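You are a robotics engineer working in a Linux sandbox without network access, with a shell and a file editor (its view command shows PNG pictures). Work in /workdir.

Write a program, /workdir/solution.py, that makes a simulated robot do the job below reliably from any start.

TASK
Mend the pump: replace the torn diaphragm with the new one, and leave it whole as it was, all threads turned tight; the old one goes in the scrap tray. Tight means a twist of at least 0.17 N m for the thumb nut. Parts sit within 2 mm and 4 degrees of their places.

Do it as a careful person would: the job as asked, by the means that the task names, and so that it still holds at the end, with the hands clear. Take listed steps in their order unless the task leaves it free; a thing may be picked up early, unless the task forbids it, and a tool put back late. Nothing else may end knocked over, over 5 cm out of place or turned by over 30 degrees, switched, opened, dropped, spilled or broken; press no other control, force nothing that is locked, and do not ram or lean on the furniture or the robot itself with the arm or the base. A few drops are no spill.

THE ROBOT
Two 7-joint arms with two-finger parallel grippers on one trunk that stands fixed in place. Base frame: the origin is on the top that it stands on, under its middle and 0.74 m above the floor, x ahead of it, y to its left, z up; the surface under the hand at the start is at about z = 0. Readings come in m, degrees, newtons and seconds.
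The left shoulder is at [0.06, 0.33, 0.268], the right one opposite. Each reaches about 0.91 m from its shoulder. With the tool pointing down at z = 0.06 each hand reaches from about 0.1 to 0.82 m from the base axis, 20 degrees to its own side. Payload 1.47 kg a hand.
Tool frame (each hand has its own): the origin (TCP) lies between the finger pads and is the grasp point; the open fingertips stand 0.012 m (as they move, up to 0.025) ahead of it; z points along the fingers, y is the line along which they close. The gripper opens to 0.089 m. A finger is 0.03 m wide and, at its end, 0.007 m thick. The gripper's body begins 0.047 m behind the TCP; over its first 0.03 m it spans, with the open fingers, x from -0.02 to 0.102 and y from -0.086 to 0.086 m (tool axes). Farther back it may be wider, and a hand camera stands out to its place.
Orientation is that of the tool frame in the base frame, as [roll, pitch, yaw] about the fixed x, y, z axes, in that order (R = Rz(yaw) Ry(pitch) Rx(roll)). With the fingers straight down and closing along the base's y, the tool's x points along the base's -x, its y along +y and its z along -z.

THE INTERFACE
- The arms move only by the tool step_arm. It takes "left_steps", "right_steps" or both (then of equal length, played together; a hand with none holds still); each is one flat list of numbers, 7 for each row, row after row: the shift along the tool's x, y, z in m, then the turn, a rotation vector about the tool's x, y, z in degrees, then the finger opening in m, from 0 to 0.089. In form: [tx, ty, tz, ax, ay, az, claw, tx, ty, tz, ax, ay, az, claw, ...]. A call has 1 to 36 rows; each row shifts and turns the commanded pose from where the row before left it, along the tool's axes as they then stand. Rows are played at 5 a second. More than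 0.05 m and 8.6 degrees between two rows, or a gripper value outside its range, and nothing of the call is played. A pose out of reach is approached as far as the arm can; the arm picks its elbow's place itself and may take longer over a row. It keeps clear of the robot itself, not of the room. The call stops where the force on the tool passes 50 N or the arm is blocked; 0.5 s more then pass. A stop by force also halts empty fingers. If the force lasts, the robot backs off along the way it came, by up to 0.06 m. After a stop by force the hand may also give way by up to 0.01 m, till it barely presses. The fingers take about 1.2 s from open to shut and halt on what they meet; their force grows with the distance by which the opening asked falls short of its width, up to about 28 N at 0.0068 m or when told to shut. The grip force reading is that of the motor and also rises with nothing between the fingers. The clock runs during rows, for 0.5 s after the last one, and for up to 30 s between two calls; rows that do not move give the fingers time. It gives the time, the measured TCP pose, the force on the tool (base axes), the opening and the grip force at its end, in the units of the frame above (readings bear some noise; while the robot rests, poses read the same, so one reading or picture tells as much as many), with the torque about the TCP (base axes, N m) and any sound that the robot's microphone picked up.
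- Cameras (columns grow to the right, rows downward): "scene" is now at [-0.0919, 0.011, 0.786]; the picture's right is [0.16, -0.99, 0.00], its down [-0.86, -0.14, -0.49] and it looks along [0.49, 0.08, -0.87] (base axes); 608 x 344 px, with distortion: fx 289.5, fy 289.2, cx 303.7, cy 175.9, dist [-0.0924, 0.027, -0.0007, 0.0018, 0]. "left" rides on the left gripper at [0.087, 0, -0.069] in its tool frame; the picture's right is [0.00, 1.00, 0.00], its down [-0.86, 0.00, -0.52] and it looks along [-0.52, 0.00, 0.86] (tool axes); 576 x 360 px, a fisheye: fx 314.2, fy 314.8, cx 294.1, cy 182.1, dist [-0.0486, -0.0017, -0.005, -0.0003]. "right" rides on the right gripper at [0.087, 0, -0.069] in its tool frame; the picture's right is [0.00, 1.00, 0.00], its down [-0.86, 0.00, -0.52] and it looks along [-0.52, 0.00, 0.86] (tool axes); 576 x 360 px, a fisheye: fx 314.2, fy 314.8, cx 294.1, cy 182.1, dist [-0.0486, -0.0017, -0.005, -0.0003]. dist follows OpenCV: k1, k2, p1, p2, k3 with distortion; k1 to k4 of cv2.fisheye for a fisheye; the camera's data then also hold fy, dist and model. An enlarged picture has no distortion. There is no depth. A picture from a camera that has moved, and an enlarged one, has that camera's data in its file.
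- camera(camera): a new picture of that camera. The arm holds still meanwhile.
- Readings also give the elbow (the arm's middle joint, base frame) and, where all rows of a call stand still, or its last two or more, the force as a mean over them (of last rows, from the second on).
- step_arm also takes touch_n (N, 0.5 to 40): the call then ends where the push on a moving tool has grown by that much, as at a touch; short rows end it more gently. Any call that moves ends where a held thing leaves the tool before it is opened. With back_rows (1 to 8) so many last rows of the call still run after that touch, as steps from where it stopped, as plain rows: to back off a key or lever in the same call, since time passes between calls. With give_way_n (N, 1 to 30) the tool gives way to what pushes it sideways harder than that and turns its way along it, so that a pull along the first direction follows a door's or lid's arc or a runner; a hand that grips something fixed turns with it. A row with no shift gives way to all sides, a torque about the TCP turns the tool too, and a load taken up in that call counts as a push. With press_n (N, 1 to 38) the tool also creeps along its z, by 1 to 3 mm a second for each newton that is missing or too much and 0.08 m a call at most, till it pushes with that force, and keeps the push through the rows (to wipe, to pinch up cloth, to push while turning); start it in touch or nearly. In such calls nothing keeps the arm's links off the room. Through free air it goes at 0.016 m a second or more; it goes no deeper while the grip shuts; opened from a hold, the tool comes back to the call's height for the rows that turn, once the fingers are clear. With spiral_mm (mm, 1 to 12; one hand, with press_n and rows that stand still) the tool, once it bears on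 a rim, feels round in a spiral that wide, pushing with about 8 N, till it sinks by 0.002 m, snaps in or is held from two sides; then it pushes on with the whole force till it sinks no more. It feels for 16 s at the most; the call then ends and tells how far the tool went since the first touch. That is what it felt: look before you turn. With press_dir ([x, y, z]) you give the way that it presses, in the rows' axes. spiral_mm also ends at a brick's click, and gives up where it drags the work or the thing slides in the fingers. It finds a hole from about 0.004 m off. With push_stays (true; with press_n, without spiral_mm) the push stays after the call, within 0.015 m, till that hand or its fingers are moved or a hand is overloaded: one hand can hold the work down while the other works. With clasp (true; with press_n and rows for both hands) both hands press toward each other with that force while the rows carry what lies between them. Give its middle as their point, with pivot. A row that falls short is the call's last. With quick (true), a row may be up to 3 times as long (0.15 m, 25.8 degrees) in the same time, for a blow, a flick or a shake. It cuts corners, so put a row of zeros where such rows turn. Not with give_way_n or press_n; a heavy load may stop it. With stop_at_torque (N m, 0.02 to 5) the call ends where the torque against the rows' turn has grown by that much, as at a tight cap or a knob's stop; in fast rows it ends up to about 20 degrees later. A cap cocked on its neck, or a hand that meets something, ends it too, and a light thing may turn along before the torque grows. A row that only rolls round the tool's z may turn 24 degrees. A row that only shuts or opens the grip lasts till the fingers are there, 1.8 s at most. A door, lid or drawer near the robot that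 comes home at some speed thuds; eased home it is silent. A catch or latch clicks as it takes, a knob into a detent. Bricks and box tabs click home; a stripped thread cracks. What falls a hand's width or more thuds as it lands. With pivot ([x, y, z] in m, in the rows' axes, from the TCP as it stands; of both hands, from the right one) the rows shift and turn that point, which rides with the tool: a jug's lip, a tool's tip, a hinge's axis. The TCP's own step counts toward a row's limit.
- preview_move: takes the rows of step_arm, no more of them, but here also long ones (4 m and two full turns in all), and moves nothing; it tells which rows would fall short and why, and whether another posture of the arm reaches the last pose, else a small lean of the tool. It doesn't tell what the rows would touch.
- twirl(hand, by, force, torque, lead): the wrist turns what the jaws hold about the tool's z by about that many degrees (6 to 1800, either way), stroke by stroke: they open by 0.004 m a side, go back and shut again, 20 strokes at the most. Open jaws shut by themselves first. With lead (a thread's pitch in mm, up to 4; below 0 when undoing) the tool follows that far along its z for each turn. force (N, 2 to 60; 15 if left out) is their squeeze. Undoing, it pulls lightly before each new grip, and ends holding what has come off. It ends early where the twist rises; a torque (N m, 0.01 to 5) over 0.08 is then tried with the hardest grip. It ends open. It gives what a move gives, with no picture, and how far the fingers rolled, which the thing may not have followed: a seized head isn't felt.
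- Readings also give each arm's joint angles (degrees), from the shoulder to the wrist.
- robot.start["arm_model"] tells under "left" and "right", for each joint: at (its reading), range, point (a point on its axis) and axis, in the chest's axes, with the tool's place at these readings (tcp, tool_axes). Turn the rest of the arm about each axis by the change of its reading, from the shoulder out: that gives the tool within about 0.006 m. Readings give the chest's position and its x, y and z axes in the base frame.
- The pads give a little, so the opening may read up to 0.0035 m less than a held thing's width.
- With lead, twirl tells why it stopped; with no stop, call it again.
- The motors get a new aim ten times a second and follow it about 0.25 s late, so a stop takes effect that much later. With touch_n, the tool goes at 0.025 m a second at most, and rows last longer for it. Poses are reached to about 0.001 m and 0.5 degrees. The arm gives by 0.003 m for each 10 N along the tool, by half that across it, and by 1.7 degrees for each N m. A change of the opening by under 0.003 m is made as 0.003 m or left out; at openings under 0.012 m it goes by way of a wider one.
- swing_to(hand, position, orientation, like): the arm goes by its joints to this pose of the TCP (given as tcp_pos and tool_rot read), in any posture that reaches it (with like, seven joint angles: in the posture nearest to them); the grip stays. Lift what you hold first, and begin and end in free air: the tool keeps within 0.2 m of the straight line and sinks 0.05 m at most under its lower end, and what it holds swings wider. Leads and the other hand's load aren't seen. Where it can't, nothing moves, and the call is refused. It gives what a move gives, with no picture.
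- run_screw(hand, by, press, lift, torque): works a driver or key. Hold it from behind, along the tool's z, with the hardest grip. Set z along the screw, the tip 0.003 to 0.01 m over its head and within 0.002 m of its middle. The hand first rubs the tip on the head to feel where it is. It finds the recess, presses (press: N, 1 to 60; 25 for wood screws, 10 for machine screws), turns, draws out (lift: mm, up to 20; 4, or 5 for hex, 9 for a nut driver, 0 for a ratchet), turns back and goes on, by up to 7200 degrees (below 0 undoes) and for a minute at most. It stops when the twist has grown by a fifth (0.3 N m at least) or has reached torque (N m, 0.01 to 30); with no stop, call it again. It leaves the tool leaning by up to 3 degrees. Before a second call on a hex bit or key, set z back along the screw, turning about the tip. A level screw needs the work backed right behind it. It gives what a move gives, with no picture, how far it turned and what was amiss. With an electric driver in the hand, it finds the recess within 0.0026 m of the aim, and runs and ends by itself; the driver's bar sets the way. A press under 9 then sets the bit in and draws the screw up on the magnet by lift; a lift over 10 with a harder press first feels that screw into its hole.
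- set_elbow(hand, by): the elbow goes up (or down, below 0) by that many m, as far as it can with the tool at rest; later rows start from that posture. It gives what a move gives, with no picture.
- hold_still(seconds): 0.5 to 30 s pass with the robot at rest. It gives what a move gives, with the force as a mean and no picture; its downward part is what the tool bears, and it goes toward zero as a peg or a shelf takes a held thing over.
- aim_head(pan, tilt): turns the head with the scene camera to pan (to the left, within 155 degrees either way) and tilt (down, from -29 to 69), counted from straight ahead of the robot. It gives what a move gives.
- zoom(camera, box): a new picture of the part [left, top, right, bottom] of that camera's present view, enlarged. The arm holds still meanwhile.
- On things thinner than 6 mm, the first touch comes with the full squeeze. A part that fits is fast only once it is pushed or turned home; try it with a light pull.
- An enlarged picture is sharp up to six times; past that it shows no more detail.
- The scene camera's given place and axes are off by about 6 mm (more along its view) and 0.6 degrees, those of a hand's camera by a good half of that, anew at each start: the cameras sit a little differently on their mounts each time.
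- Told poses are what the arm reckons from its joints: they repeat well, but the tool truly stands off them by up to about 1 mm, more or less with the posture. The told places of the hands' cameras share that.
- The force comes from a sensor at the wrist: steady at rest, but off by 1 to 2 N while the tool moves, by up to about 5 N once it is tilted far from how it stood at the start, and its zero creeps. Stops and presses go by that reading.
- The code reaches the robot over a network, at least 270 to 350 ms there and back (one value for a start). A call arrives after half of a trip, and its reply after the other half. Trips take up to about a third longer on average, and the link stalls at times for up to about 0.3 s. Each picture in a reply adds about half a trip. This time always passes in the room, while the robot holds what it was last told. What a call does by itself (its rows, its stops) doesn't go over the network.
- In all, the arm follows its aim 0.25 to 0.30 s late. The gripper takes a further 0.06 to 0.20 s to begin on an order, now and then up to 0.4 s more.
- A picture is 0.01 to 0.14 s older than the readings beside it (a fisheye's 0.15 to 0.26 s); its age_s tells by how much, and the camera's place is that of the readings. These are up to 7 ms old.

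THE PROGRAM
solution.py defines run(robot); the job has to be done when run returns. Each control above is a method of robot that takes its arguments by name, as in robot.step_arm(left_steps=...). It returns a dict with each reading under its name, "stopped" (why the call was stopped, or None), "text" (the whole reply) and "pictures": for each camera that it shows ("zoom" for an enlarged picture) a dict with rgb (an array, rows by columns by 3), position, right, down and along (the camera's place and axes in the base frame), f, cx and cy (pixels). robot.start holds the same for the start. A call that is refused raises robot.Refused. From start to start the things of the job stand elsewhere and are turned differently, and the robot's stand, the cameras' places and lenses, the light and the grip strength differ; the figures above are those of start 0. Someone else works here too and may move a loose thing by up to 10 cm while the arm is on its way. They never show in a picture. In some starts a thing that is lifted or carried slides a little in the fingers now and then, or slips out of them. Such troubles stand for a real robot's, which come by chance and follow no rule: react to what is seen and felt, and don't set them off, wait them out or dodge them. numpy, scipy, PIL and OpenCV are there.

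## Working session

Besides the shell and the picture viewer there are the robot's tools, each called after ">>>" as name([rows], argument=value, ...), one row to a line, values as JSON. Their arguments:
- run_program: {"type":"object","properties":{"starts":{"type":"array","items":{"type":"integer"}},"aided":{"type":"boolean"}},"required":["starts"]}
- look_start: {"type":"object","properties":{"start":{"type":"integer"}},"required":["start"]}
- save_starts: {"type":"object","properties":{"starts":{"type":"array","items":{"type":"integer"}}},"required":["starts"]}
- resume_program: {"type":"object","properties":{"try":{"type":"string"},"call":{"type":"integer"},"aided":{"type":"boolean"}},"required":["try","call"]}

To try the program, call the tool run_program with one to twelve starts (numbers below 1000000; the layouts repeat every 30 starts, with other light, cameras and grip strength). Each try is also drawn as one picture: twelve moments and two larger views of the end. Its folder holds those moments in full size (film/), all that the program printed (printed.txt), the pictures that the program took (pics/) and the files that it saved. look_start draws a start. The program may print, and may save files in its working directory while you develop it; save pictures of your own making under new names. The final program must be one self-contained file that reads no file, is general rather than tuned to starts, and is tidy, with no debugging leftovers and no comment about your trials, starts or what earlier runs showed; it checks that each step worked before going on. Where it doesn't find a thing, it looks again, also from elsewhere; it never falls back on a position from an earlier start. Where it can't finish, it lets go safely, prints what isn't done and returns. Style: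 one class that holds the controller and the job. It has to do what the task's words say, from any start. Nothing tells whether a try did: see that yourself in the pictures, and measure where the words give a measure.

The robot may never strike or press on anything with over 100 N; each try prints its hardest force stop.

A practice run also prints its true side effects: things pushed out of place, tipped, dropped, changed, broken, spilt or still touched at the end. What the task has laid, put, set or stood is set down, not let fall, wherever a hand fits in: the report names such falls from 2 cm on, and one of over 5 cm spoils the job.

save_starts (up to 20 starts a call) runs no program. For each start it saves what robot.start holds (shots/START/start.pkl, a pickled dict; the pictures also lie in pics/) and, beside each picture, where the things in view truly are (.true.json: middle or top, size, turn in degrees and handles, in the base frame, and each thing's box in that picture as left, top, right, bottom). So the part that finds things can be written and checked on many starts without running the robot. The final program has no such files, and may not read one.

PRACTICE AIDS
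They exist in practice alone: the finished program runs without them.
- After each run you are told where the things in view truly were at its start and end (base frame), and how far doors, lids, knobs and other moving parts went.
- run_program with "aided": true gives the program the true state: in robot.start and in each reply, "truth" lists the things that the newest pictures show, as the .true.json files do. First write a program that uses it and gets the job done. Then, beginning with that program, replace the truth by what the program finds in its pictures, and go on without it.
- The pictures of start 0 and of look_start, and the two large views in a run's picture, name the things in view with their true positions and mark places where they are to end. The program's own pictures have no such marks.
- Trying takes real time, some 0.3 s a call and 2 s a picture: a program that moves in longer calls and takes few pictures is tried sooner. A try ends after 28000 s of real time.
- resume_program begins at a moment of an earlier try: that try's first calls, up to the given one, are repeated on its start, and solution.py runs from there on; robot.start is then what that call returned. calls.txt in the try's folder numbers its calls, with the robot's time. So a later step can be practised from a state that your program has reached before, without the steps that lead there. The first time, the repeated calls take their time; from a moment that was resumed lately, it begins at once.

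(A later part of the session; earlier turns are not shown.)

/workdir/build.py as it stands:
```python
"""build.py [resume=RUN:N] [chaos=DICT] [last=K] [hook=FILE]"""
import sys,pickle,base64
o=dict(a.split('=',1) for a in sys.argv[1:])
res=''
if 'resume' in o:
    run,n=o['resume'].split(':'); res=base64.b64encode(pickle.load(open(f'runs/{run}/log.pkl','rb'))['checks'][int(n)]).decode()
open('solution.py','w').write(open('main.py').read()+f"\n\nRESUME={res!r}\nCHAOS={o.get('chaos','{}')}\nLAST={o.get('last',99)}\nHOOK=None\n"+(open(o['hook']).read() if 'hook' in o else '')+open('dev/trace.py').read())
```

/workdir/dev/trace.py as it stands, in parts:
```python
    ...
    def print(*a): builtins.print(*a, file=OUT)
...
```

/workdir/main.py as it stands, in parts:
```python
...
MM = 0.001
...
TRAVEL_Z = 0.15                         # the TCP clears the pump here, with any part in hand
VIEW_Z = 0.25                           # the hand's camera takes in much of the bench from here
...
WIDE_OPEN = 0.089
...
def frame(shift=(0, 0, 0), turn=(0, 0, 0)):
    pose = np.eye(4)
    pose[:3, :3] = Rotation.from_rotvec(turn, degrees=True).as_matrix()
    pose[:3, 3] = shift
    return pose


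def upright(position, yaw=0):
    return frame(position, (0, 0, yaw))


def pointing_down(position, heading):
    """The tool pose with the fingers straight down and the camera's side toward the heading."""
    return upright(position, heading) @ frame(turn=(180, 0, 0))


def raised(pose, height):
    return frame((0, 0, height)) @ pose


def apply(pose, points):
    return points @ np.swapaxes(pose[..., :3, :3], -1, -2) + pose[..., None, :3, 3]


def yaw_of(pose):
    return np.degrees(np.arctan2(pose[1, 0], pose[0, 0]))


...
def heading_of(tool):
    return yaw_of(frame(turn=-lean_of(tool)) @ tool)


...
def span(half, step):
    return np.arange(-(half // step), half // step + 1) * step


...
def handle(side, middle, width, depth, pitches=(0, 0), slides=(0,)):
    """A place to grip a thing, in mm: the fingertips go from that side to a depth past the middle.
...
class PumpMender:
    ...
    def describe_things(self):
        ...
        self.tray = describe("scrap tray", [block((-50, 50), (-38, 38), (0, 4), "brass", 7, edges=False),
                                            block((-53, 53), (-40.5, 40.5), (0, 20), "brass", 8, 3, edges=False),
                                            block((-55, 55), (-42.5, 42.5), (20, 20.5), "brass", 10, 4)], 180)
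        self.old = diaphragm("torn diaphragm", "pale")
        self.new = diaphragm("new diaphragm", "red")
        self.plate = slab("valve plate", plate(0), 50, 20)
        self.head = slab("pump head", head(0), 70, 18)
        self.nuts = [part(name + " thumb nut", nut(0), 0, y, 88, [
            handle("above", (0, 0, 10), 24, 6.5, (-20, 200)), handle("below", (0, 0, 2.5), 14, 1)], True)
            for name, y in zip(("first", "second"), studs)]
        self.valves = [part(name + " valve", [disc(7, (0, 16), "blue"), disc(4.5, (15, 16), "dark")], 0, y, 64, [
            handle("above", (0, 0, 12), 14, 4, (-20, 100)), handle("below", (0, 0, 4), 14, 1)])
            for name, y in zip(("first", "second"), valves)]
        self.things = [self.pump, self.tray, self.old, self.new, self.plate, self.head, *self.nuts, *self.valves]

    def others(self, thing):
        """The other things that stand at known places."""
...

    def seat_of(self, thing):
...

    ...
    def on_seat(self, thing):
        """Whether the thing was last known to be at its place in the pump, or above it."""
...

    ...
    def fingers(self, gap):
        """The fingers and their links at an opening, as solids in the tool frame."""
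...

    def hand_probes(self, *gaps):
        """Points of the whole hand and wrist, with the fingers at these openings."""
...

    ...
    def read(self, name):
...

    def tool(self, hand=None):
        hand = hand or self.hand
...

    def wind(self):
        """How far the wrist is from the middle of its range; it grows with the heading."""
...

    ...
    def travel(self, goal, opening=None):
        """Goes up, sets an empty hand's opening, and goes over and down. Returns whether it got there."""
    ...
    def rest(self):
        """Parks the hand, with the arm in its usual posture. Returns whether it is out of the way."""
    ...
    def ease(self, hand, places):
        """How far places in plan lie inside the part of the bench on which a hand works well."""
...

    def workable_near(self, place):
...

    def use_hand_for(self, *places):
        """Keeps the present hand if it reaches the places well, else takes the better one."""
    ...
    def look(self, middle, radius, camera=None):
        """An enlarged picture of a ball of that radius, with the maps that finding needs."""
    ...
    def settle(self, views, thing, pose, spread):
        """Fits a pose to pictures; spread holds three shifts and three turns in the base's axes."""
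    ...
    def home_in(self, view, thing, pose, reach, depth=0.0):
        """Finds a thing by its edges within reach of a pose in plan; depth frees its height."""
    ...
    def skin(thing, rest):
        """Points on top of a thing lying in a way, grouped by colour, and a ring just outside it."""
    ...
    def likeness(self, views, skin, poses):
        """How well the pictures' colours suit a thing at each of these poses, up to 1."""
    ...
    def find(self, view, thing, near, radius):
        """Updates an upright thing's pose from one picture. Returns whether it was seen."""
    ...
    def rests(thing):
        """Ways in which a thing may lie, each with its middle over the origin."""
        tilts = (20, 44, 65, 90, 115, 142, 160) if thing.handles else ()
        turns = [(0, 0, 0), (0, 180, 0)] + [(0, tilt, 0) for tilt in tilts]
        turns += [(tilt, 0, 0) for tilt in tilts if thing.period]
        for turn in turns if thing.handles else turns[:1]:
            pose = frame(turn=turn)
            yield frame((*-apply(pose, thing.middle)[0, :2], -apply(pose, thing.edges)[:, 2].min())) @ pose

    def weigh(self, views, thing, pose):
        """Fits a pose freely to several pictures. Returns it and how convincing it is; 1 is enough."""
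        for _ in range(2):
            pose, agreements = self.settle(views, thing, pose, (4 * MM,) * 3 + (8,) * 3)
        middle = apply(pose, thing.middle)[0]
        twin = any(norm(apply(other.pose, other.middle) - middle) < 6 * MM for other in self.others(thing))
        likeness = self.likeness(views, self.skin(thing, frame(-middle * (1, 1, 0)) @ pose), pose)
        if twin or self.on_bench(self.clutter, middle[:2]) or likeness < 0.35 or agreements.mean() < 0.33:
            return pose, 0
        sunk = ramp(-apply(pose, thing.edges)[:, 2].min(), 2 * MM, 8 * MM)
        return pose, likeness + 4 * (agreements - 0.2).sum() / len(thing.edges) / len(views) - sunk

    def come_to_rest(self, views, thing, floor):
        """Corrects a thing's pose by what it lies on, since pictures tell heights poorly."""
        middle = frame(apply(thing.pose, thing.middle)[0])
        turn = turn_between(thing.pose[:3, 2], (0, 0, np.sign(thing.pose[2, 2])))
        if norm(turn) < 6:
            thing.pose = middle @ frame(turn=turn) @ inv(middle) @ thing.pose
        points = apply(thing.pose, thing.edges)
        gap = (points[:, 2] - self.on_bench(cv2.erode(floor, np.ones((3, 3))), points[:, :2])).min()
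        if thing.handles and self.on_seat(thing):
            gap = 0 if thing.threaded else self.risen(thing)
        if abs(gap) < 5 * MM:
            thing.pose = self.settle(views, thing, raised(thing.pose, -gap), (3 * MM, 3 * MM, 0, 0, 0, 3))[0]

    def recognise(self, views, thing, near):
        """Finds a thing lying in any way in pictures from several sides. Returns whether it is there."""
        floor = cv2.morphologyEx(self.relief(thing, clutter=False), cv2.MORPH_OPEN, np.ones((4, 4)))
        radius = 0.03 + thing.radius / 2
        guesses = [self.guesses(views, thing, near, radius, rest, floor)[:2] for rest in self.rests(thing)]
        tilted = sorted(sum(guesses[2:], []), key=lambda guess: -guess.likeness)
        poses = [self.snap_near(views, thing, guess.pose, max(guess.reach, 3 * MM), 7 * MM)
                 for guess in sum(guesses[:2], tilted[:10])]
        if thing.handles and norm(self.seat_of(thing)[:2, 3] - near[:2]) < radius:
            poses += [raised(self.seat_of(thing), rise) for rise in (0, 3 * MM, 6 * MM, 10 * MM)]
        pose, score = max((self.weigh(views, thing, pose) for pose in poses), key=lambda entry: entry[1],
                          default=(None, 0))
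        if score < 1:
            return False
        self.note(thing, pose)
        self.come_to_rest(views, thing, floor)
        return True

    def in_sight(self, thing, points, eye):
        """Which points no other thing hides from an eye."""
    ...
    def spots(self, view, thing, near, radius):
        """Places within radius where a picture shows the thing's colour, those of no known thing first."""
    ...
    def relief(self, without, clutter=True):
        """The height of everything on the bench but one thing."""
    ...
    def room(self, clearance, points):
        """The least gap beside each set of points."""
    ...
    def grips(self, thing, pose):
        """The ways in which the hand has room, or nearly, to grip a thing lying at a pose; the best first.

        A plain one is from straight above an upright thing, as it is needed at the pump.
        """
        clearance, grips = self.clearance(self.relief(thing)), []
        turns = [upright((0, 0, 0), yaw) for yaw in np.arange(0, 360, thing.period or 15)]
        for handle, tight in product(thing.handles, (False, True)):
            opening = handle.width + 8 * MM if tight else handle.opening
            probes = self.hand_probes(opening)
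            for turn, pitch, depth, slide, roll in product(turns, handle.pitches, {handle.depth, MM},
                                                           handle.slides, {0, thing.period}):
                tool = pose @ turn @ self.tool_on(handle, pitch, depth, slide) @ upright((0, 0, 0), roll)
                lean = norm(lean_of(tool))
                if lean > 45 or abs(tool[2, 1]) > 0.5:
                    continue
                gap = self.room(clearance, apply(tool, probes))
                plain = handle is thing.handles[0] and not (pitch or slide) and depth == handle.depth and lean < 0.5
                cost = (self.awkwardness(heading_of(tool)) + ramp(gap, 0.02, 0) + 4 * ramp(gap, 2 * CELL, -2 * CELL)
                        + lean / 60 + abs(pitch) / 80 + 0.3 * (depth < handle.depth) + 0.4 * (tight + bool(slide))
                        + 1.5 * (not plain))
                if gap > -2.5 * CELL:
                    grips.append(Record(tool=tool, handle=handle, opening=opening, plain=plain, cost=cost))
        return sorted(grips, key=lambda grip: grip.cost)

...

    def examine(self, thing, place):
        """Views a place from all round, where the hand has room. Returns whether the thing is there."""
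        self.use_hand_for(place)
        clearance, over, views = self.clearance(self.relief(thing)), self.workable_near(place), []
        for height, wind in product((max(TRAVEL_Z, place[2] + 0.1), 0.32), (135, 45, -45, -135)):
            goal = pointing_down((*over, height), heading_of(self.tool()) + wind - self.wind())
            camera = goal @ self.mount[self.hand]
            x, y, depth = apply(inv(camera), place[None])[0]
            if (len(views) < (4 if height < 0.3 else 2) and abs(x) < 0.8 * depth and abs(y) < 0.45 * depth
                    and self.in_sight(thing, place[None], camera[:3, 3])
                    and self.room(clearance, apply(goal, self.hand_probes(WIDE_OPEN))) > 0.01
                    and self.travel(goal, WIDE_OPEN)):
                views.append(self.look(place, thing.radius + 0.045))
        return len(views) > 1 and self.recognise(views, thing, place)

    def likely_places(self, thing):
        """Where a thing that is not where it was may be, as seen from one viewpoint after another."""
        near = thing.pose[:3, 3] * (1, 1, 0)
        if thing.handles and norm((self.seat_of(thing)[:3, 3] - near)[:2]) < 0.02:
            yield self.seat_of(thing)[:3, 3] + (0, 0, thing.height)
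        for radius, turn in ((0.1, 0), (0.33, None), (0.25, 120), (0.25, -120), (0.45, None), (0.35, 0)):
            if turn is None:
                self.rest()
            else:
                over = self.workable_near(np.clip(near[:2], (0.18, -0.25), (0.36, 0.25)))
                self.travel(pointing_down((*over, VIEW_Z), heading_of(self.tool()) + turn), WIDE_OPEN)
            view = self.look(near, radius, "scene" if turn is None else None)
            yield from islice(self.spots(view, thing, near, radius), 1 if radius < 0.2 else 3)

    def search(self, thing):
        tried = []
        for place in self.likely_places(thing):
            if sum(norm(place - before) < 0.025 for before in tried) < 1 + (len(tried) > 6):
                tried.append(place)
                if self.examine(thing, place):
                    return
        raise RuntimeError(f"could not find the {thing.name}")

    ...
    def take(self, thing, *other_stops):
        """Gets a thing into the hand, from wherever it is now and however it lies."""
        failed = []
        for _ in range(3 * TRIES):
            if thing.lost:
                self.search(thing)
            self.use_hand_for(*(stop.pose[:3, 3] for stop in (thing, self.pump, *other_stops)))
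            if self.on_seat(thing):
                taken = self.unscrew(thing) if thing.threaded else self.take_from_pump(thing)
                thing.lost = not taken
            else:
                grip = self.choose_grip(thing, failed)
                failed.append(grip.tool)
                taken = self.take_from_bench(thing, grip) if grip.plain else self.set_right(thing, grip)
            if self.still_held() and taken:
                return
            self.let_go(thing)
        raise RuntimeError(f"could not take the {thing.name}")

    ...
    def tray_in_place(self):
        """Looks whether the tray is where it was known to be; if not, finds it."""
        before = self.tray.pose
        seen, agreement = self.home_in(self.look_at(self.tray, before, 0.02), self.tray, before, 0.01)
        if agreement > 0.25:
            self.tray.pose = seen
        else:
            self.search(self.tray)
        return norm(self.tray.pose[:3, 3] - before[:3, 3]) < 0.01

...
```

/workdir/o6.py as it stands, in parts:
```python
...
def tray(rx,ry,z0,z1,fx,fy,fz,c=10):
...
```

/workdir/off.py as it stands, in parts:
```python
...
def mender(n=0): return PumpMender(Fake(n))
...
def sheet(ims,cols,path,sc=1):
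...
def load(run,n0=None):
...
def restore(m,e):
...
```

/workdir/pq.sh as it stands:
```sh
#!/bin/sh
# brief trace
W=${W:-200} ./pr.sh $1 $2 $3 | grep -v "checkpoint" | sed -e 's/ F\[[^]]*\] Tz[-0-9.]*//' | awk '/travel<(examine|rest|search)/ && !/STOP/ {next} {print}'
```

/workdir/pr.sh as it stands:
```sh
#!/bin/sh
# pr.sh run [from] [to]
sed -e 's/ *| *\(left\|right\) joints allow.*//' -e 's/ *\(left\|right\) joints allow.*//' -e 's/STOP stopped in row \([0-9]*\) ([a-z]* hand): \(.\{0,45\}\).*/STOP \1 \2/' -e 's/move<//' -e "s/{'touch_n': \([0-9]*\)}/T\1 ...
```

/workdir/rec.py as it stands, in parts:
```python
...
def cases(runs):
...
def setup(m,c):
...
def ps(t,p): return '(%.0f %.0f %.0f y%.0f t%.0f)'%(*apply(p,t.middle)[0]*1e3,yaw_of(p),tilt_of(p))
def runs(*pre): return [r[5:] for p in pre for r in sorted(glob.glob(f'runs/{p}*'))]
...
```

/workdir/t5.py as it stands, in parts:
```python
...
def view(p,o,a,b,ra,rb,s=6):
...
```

```bash
cd /workdir && cat > t6.py <<'E'
from rec import *
m=mender()
for c in cases(runs('031_start40')):
    if c.n!=208: continue
    views,thing=setup(m,c)
    for rise in (0,3):
        pose=raised(m.seat_of(thing),rise*MM)
        for _ in range(2): pose,ag=m.settle(views,thing,pose,(4*MM,)*3+(8,)*3)
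        middle=apply(pose,thing.middle)[0]; skin=m.skin(thing,frame(-middle*(1,1,0))@pose)
        print(ps(thing,pose),ag.mean(),4*(ag-.2).sum()/len(thing.edges)/len(views),[(s[0],s[2],m.likeness(views,[s],pose)) for s in skin])
    print([(o.name,(apply(o.pose,o.middle)[0]*1e3).round()) for o in m.others(thing)])
    ims=[np.dstack([v.colours[k]*255 for k in ('pale','dark','bench')]).astype(np.uint8) for v in views]; sheet(ims,4,'pics/a.png',0.5)
E
python t6.py
```

```text
(298 -79 54 y6 t1) 0.425125730750783 0.6588809102576796 [('pale', np.float64(1.0), np.float64(0.9135615974664688)), ('pale', -0.5, np.float32(-0.49387395))]
(298 -79 54 y6 t1) 0.42757879849055985 0.6660603628236641 [('pale', np.float64(1.0), np.float64(0.9141281992197037)), ('pale', -0.5, np.float32(-0.49387223))]
[('pump body', array([298., -79.,  49.])), ('scrap tray', array([ 367., -222.,   10.])), ('new diaphragm', array([291., 129.,   7.])), ('valve plate', array([166., -79.,  10.])), ('pump head', array([394.,  65.,   9.])), ('first thumb nut', array([298.,  29.,   8.])), ('second thumb nut', array([214.,  17.,   8.]))]
```

```bash
cd /workdir && cp main.py main_v6.py && cat > edit5.py <<'E'
s=open('main.py').read()
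def rep(a,b):
    global s
    assert s.count(a)==1,(s.count(a),a)
    s=s.replace(a,b)
a=s.index('    def examine(self, thing, place):'); b=s.index('    def likely_places(self, thing):')
s=s[:a]+'''    def viewpoints(self, thing, place):
        """Tool poses for viewing a place from all round: for each side the nearest in which the hand has room."""
        clearance, probes = self.clearance(self.relief(thing)), self.hand_probes(WIDE_OPEN)
        over = np.r_[self.workable_near(place), max(TRAVEL_Z, place[2] + 0.1)]
        offsets = sorted(product(span(0.125, 0.04), span(0.125, 0.04), (0, 0.08, 0.16)), key=norm)

        def suits(goal):
            camera = goal @ self.mount[self.hand]
            x, y, depth = apply(inv(camera), place[None])[0]
            return (abs(x) < 0.7 * depth and abs(y) < 0.45 * depth and self.ease(self.hand, goal[:3, 3]) > 0
                    and self.room(clearance, apply(goal, probes)) > 0.01
                    and self.in_sight(thing, place[None], camera[:3, 3]))

        for heading in heading_of(self.tool()) - self.wind() + np.array([135, 45, -45, -135]):
            yield from islice(filter(suits, (pointing_down(over + offset, heading) for offset in offsets)), 1)

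    def examine(self, thing, place):
        """Views a place from all round. Returns whether the thing is there."""
        self.use_hand_for(place)
        views = [self.look(place, thing.radius + 0.045)
                 for goal in self.viewpoints(thing, place) if self.travel(goal, WIDE_OPEN)]
        return len(views) > 1 and self.recognise(views, thing, place)

'''+s[b:]
rep('''        twin = any(norm(apply(other.pose, other.middle) - middle) < 6 * MM for other in self.others(thing))
''','''        twin = any(other.handles and norm(apply(other.pose, other.middle) - middle) < 6 * MM
                   for other in self.others(thing))
''')
rep('''            handle("above", (0, 0, 10), 24, 6.5, (-20, 200)), handle("below", (0, 0, 2.5), 14, 1)], True)
''','''            handle("above", (0, 0, 10), 24, 6.5, (-20, 200)), handle("below", (0, 0, 2.5), 14, 1),
            handle("beside", (0, 0, 7.5), 15, 6)], True)
''')
rep('''            handle("above", (0, 0, 12), 14, 4, (-20, 100)), handle("below", (0, 0, 4), 14, 1)])
''','''            handle("above", (0, 0, 12), 14, 4, (-20, 100)), handle("below", (0, 0, 4), 14, 1),
            handle("beside", (0, 0, 8), 16, 4)])
''')
rep('''        A plain one is from straight above an upright thing, as it is needed at the pump.
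''','''        A plain one is from straight above an upright thing, as it is needed at the pump.
        A round thing gripped by its end faces cannot be stood up, only moved to where there is room.
''')
rep('''            probes = self.hand_probes(opening)
            for turn, pitch, depth, slide, roll in product(turns, handle.pitches, {handle.depth, MM},
                                                           handle.slides, {0, thing.period}):
''','''            probes, by_ends = self.hand_probes(opening), handle.side == "beside" and not thing.period
            for turn, pitch, depth, slide, roll in product(turns, handle.pitches, {handle.depth, MM},
                                                           handle.slides, {0, 180 if by_ends else thing.period}):
''')
rep('''                        + 1.5 * (not plain))''','''                        + 1.5 * (not plain) + 2.5 * by_ends)''')
rep('''            if thing.lost:
                self.search(thing)
            self.use_hand_for(*(stop''','''            if thing.lost:
                self.search(thing)
                if norm(thing.pose[:3, 3] - self.tray.pose[:3, 3]) < self.tray.radius + thing.radius + 0.03:
                    self.tray_in_place()
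            self.use_hand_for(*(stop''')
open('main.py','w').write(s)
E
python edit5.py && python rec2.py 031_start40 40:208 2>&1 | cut -c1-250; cat g1.py; grep -n "checkpoint" runs/031_start35/trace.txt | head -5;  grep -n "checkpoint" runs/031_start38/trace.txt | tail -4; grep -n "checkpoint" runs/031_start40/trace.txt | tail -2; grep -n "checkpoint" runs/031_start42/trace.txt | tail -2
```

```text
40 208 torn diaphra 4 (298 -80 53 y-90 t0) True (298 -79 53 y6 t0) s1.09 (298 -79 54 y6 t0) | s0.00 (302 -104 67 y-100 t45) 6s
from rec import *
m=mender()
for c in cases(runs('024')):
    if f'{c.run[9:]}:{c.n}' not in sys.argv[1:]: continue
    views,thing=setup(m,c); m.clutter=pickle.load(open(f'runs/{c.run}/log.pkl','rb'))['clutter']
    for t in m.things: t.lost=t.name in c.es[-1].get('lost',())
    ok=m.recognise(views,thing,c.near); print(c.run,c.n,c.name,ts(c.truth),ok,ps(thing,thing.pose))
    m.hand=c.es[-1]['hand']
    for g in m.grips(thing,thing.pose)[:40:5]: print('   ',g.handle.side,g.plain,(g.tool[:3,3]*1e3).round(),'head %.0f'%heading_of(g.tool),'lean',lean_of(g.tool).round(),'open %.0f'%(g.opening*1e3),'c %.2f'%g.cost)
2:    checkpoint 0 step 0
48:    checkpoint 33 step 1
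97:    checkpoint 78 step 2
143:    checkpoint 122 step 2
158:    checkpoint 140 step 2
399:    checkpoint 349 step 8
406:    checkpoint 352 step 8
462:    checkpoint 410 step 8
531:    checkpoint 469 step 8
215:    checkpoint 182 step 5
229:    checkpoint 194 step 5
289:    checkpoint 248 step 6
309:    checkpoint 263 step 6
```

```bash
cd /workdir && python - <<'E'
s=open('main.py').read()
def rep(a,b):
    global s
    assert s.count(a)==1,(s.count(a),a)
    s=s.replace(a,b)
rep('''                self.search(thing)
                if norm(thing.pose[:3, 3] - self.tray.pose[:3, 3]) < self.tray.radius + thing.radius + 0.03:
                    self.tray_in_place()
''','''                self.search(thing)
                if norm(thing.pose[:3, 3] - self.tray.pose[:3, 3]) < self.tray.radius + thing.radius + 0.02:
                    self.go_over(self.tray.pose[:3, 3])     # what fell there may have shifted it
                    self.tray_in_place()
''')
rep('''                over = self.workable_near(np.clip(near[:2], (0.18, -0.25), (0.36, 0.25)))
                self.travel(pointing_down((*over, VIEW_Z), heading_of(self.tool()) + turn), WIDE_OPEN)
''','''                self.go_over(near, turn)
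''')
rep('''    def likely_places(self, thing):
''','''    def go_over(self, place, turn=0):
        """Takes the empty hand high over a place, or as near to it as is easy, for a wide view."""
        over = self.workable_near(np.clip(place[:2], (0.18, -0.25), (0.36, 0.25)))
        self.travel(pointing_down((*over, VIEW_Z), heading_of(self.tool()) + turn), WIDE_OPEN)

    def likely_places(self, thing):
''')
open('main.py','w').write(s)
E
sed -i "s/runs('024')/runs('031')/" g1.py; python g1.py 35:139 | head -5; W=200 ./pq.sh 031_start38 440 520 | grep -v "travel<\|look" | cut -c1-200 | tail -8; python build.py resume=031_start35:122 last=2
```

```text
031_start35 139 second thumb nut (298 -143 12 y-6 t90) True (298 -143 12 y105 t90)
    beside False [ 298. -143.   37.] head -6 lean [0. 0. 0.] open 31 c 5.38
    beside False [ 304. -144.   36.] head -6 lean [ 2. 15.  0.] open 23 c 6.03
    beside False [ 310. -144.   34.] head 174 lean [ 3. 30.  0.] open 31 c 6.69
    above False [ 297. -146.   31.] head -96 lean [0. 0. 0.] open 32 c 7.05
      recognise second valve views 4 near [248.  31.  80.] False  [16.8s]
      recognise second valve views 4 near [260. 129.   8.] True ('(254.3 140.5 6.9 y-80.9 t85.7)', array([256., 133.,   8.])) [16.6s]
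      grips second valve 0  [0.5s]
      grips second valve 0  [0.6s]
      grips second valve 0  [0.5s]
      grips second valve 0  [0.5s]
### Stopped: no hand can get at the second valve. Not done: fit the pump head; screw on the first thumb nut; screw on the second thumb nut
502 1098.6 r jaws<give_up (329.8 -420.1 349.2 y110.0 t0.2) g85.8/0 w114   
```

>>> resume_program(try="031_start35", call=122, aided=true)

```text
start 35: the program ran to its end; ended at 427 s after 71 calls; force stops 0; side effects: none; picture: runs/032_start35/film.png
truly, at the start (base frame, m): new diaphragm middle [0.042, 0.137, 0.007], turned -87.0 degrees; valve plate middle [0.248, -0.03, 0.06], turned -90.0 degrees; pump head middle [0.248, -0.03, 0.079], turned -90.0 degrees; thumb nut middle [0.248, -0.001, 0.095], turned -90.0 degrees; thumb nut middle [0.248, -0.059, 0.095], turned -90.0 degrees; scrap tray top [0.225, -0.142, 0.004], turned 168.0 degrees; pump leaflet middle [0.525, -0.079, 0.133], turned -80.0 degrees; knurled nut middle [0.268, 0.272, 0.014], turned -90.0 degrees; scrap tray middle [0.225, -0.142, 0.011], turned 168.0 degrees; knurled nut middle [0.208, 0.272, 0.014], turned -90.0 degrees; small fan middle [0.368, 0.345, 0.008], turned -90.0 degrees; heat sink middle [0.238, 0.343, 0.019], turned -90.0 degrees
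truly, at the end (base frame, m): new diaphragm middle [0.042, 0.137, 0.007], turned -87.0 degrees; valve plate middle [0.248, -0.03, 0.06], turned -90.0 degrees; pump head middle [0.248, -0.03, 0.079], turned -90.0 degrees; thumb nut middle [0.298, -0.143, 0.012], turned -6.0 degrees; thumb nut middle [0.273, 0.162, 0.008], turned -37.0 degrees; scrap tray top [0.216, -0.161, 0.004], turned 153.0 degrees; processor middle [0.418, 0.469, 0.021], turned -90.0 degrees; small fan middle [0.368, 0.345, 0.008], turned -90.0 degrees; graphics card middle [0.412, 0.573, 0.04], turned -90.0 degrees; heat sink middle [0.238, 0.343, 0.019], turned -90.0 degrees; mainboard test stand middle [0.258, 0.54, 0.021], turned -90.0 degrees; knurled nut middle [0.268, 0.272, 0.014], turned -90.0 degrees; mainboard leaflet middle [0.571, 0.54, 0.133], turned -90.0 degrees; knurled nut middle [0.208, 0.272, 0.014], turned -90.0 degrees; scrap tray middle [0.216, -0.161, 0.011], turned 153.0 degrees
Stopped: could not find the scrap tray. Not done: take off the second thumb nut; take off the pump head; take off the valve plate; lay the torn diaphragm in the tray; fit the new diaphragm; fit the valve plate; fit the pump head; screw on the first thumb nut; screw on the second thumb nut
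```

```bash
cd /workdir && W=220 ./pq.sh 032_start35 122 200 | sed -e 's/pump_[a-z]*([^)]*)//g' -e 's/valve_pla([^)]*)//g' -e 's/thumb_nut([^)]*)//g'| grep -v "travel<" | head -24
```

```text
126 look likely_places<search<take    scrap_tra(216 -161 11 y153 t0)
130 look examine<search<take 
133 look examine<search<take 
136 look examine<search<take 
139 look examine<search<take 
      recognise second thumb nut views 4 near [ 296. -147.    8.] True ('(298.5 -135.7 12.5 y-107.9 t89.9)', array([ 298., -143.,   12.])) [7.2s]
143 look tray_in_place<take<bring  scrap_tra(216 -161 11 y153 t0)
      home_in scrap tray (222.1 -141.0 0.0 y167.7 t0.0) -> (229.4 -132.2 0.0 y162.0 t0.0) a=0.14 [0.1s]
145 look likely_places<search<tray_in_place  scrap_tra(216 -161 11 y153 t0)
149 look examine<search<tray_in_place  scrap_tra(216 -161 11 y153 t0)
152 look examine<search<tray_in_place  scrap_tra(216 -161 11 y153 t0)
155 look examine<search<tray_in_place  scrap_tra(216 -161 11 y153 t0)
158 look examine<search<tray_in_place  scrap_tra(216 -161 11 y153 t0)
      recognise scrap tray views 4 near [ 218. -162.   10.] False  [1.6s]
161  356.4 l rest<likely_places<search (330.2 419.9 349.8 y-110.2 t0.1) g88.9/0 w-103 {'hand': 'left', 'position': [0.33, 0.42, 0.35], 'orientation': [-180.0, 0.0, -109.99999999999997], 'like': [
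163 look likely_places<search<tray_in_place new_diaph(42 137 7 y-87 t0)     scrap_tra(216 -161 11 y153 t
166 look likely_places<search<tray_in_place    scrap_tra(216 -161 11 y153 t0)
169 look likely_places<search<tray_in_place    scrap_tra(216 -161 11 y153 t0)
173 look examine<search<tray_in_place  scrap_tra(216 -161 11 y153 t0)
176 look examine<search<tray_in_place  scrap_tra(216 -161 11 y153 t0)
179 look examine<search<tray_in_place  scrap_tra(216 -161 11 y153 t0)
182 look examine<search<tray_in_place  scrap_tra(216 -161 11 y153 t0)
      recognise scrap tray views 4 near [ 293. -180.   10.] False  [1.6s]
185  411.2 l rest<likely_places<search (329.8 419.7 349.7 y-109.9 t0.2) g88.9/0 w-103 {'hand': 'left', 'position': [0.33, 0.42, 0.35], 'orientation': [-180.0, 0.0, -109.99999999999997], 'like': [
```

```bash
cd /workdir && python rec2.py 032_start35 35:158 2>&1 | cut -c1-250; cat > t6.py <<'E'
from rec import *
m=mender()
for c in cases(runs('032_start35')):
    if c.n!=158: continue
    views,thing=setup(m,c); t=c.truth
    pose=upright((*t['centre'][:2],0),t['yaw'])
    for _ in range(2): pose,ag=m.settle(views,thing,pose,(4*MM,)*3+(8,)*3)
    middle=apply(pose,thing.middle)[0]; skin=m.skin(thing,frame(-middle*(1,1,0))@pose)
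    print(ps(thing,pose),ag.mean(),4*(ag-.2).sum()/len(thing.edges)/len(views),[(s[0],s[2],m.likeness(views,[s],pose)) for s in skin])
    print([m.home_in(v,thing,pose,0.01)[1] for v in views])
E
python t6.py
```

```text
35 158 scrap tray 4 (216 -161 11 y153 t0) False  s0.00 (233 -157 8 y59 t2) 2s
(217 -162 10 y153 t2) 0.4327818791774297 0.5933538105837061 [('brass', np.float64(1.0), np.float64(0.7884016148746014)), ('brass', -0.5, np.float32(-0.091518275))]
[np.float64(0.4870970980155555), np.float64(0.5621753116061867), np.float64(0.4576414152274282), np.float64(0.6192596583228748)]
```

View /workdir/pics/a.png

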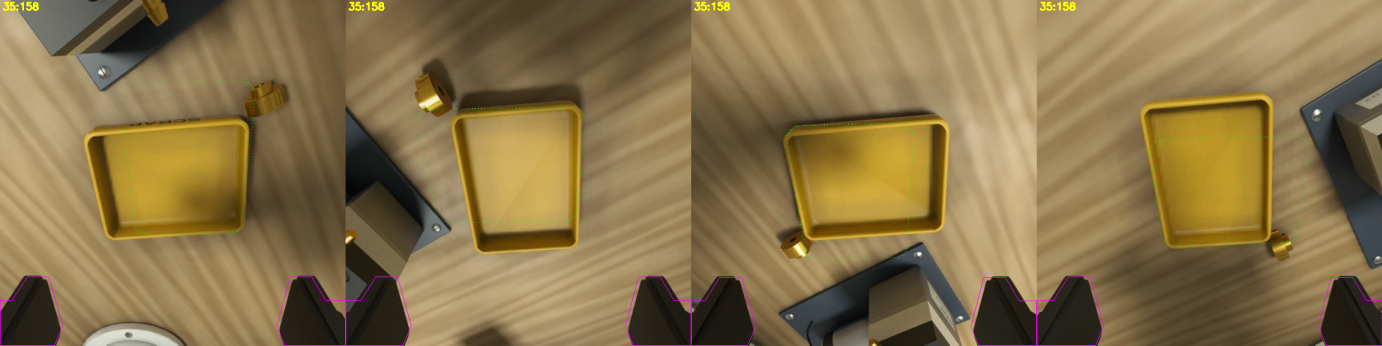

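```bash
cd /workdir && python - <<'E'
s=open('main.py').read()
def rep(a,b):
    global s
    assert s.count(a)==1,(s.count(a),a)
    s=s.replace(a,b)
a=s.index('    def go_over(self, place, turn=0):'); b=s.index('    def search(self, thing):')
s=s[:a]+'''    def wide_views(self, near):
        """Pictures round a place from one viewpoint after another, each with the radius that it takes in."""
        for radius, turn in ((0.1, 0), (0.33, None), (0.25, 120), (0.25, -120), (0.45, None), (0.35, 0)):
            if turn is None:
                self.rest()
            else:
                over = self.workable_near(np.clip(near[:2], (0.18, -0.25), (0.36, 0.25)))
                self.travel(pointing_down((*over, VIEW_Z), heading_of(self.tool()) + turn), WIDE_OPEN)
            yield self.look(near, radius, "scene" if turn is None else None), radius

    def find_tray(self):
        near = self.tray.pose[:3, 3]
        if not any(self.find(view, self.tray, near, radius) for view, radius in self.wide_views(near)):
            raise RuntimeError("could not find the scrap tray")

    def likely_places(self, thing):
        """Where a part that is not where it was may be."""
        near = thing.pose[:3, 3] * (1, 1, 0)
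        if norm((self.seat_of(thing)[:3, 3] - near)[:2]) < 0.02:
            yield self.seat_of(thing)[:3, 3] + (0, 0, thing.height)
        for view, radius in self.wide_views(near):
            yield from islice(self.spots(view, thing, near, radius), 1 if radius < 0.2 else 3)

'''+s[b:]
rep('''                    self.go_over(self.tray.pose[:3, 3])     # what fell there may have shifted it
                    self.tray_in_place()
''','''                    self.find_tray()    # what fell there may have shifted it
''')
rep('''            self.search(self.tray)
''','''            self.find_tray()
''')
rep('''        """Ways in which a thing may lie, each with its middle over the origin."""
        tilts = (20, 44, 65, 90, 115, 142, 160) if thing.handles else ()
''','''        """Ways in which a part may lie, each with its middle over the origin."""
        tilts = (20, 44, 65, 90, 115, 142, 160)
''')
rep('''        for turn in turns if thing.handles else turns[:1]:
''','''        for turn in turns:
''')
rep('''        if thing.handles and self.on_seat(thing):
''','''        if self.on_seat(thing):
''')
rep('''        if thing.handles and norm(self.seat_of(thing)[:2, 3] - near[:2]) < radius:
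''','''        if norm(self.seat_of(thing)[:2, 3] - near[:2]) < radius:
''')
rep('''        """Finds a thing lying in any way in pictures''','''        """Finds a part lying in any way in pictures''')
open('main.py','w').write(s)
E
cat > t6.py <<'E'
from off import *
m=mender()
for n in (143,145,163,166,169):
    e=load('032_start35',n); v=restore(m,e); t0=time.time()
    print(n,e['args'][1],m.find(v,m.tray,m.tray.pose[:3,3],e['args'][1]),(m.tray.pose[:3,3]*1e3).round(1),round(yaw_of(m.tray.pose)),time.time()-t0)
E
python t6.py; python g1.py 38:501 38:500 38:499| head; python build.py resume=031_start35:122 last=2
```

```text
143 0.08548473268620749 True [ 218.2 -161.9   -0. ] 153 0.3668351173400879
145 0.1 True [ 218.2 -162.     0. ] 153 0.36164307594299316
163 0.33 True [ 212.5 -159.5    0. ] 153 0.9745855331420898
166 0.25 True [ 210.4 -158.8    0. ] 153 0.7635490894317627
169 0.25 True [ 217.3 -161.9    0. ] 153 0.65559983253479
031_start38 499 second valve (256 133 7 y11 t90) True (256 133 8 y-81 t86)
    beside False [255. 134.  29.] head 9 lean [-4. -1.  0.] open 32 c 8.45
    beside False [255. 134.  29.] head -171 lean [-4. -1.  0.] open 24 c 9.02
```

>>> resume_program(try="031_start35", call=122, aided=true)

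```text
start 35: the program ran to its end; ended at 520 s after 115 calls; force stops 0; side effects: none; picture: runs/033_start35/film.png
truly, at the start (base frame, m): new diaphragm middle [0.042, 0.137, 0.007], turned -87.0 degrees; valve plate middle [0.248, -0.03, 0.06], turned -90.0 degrees; pump head middle [0.248, -0.03, 0.079], turned -90.0 degrees; thumb nut middle [0.248, -0.001, 0.095], turned -90.0 degrees; thumb nut middle [0.248, -0.059, 0.095], turned -90.0 degrees; scrap tray top [0.225, -0.142, 0.004], turned 168.0 degrees; pump leaflet middle [0.525, -0.079, 0.133], turned -80.0 degrees; knurled nut middle [0.268, 0.272, 0.014], turned -90.0 degrees; scrap tray middle [0.225, -0.142, 0.011], turned 168.0 degrees; knurled nut middle [0.208, 0.272, 0.014], turned -90.0 degrees; small fan middle [0.368, 0.345, 0.008], turned -90.0 degrees; heat sink middle [0.238, 0.343, 0.019], turned -90.0 degrees
truly, at the end (base frame, m): new diaphragm middle [0.042, 0.137, 0.007], turned -87.0 degrees; valve plate middle [0.248, -0.03, 0.06], turned -90.0 degrees; pump head middle [0.248, -0.03, 0.079], turned -90.0 degrees; thumb nut middle [0.248, 0.078, 0.008], turned 66.0 degrees; thumb nut middle [0.273, 0.162, 0.008], turned -37.0 degrees; scrap tray top [0.215, -0.16, 0.004], turned 154.0 degrees; processor middle [0.418, 0.469, 0.021], turned -90.0 degrees; small fan middle [0.368, 0.345, 0.008], turned -90.0 degrees; graphics card middle [0.412, 0.573, 0.04], turned -90.0 degrees; heat sink middle [0.238, 0.343, 0.019], turned -90.0 degrees; knurled nut middle [0.268, 0.272, 0.014], turned -90.0 degrees; mainboard test stand middle [0.258, 0.54, 0.021], turned -90.0 degrees; mainboard leaflet middle [0.571, 0.54, 0.133], turned -90.0 degrees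; knurled nut middle [0.208, 0.272, 0.014], turned -90.0 degrees; scrap tray middle [0.215, -0.16, 0.011], turned 154.0 degrees
The pump is mended.
```

```bash
cd /workdir && for d in runs/0*; do if [ -f $d/printed.txt ]; then python - "$d" <<'E'
import sys,re
d=sys.argv[1]; L=open(d+'/printed.txt').read().split('\n'); out=[]
for i,l in enumerate(L):
    if ('left the fingers' in l and not (i and 'CHAOS' in L[i-1])) or 'slid in' in l: out.append(l.replace('The ','').replace(' the fingers.','').replace('thumb ','').replace(' has','')) 
if out: print(d[5:],out[:6])
E
fi; done
```

```text
014_start1 ['first nut left']
014_start2 ['first nut slid in', 'torn diaphragm slid in', 'torn diaphragm slid in', 'torn diaphragm slid in', 'torn diaphragm slid in', 'torn diaphragm slid in']
015_start3 ['first nut left']
018_start10 ['pump head left']
018_start14 ['pump head left']
018_start3 ['pump head slid in']
018_start5 ['first nut left']
018_start7 ['first nut left']
018_start8 ['first nut slid in']
027_start28 ['first nut left', 'valve plate slid in', 'pump head slid in', 'first nut slid in']
027_start29 ['pump head left']
027_start30 ['valve plate slid in', 'pump head slid in']
029_start33 ['new diaphragm slid in']
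029_start36 ['new diaphragm slid in']
031_start27 ['first nut left', 'second nut slid in']
031_start38 ['first valve slid in', 'first valve slid in']
031_start42 ['first nut left']
```

```bash
cd /workdir && python build.py chaos="{'p':1.0,'way':(0.03,0.16),'seed':2}" last=3
```

```text
(no output)
```

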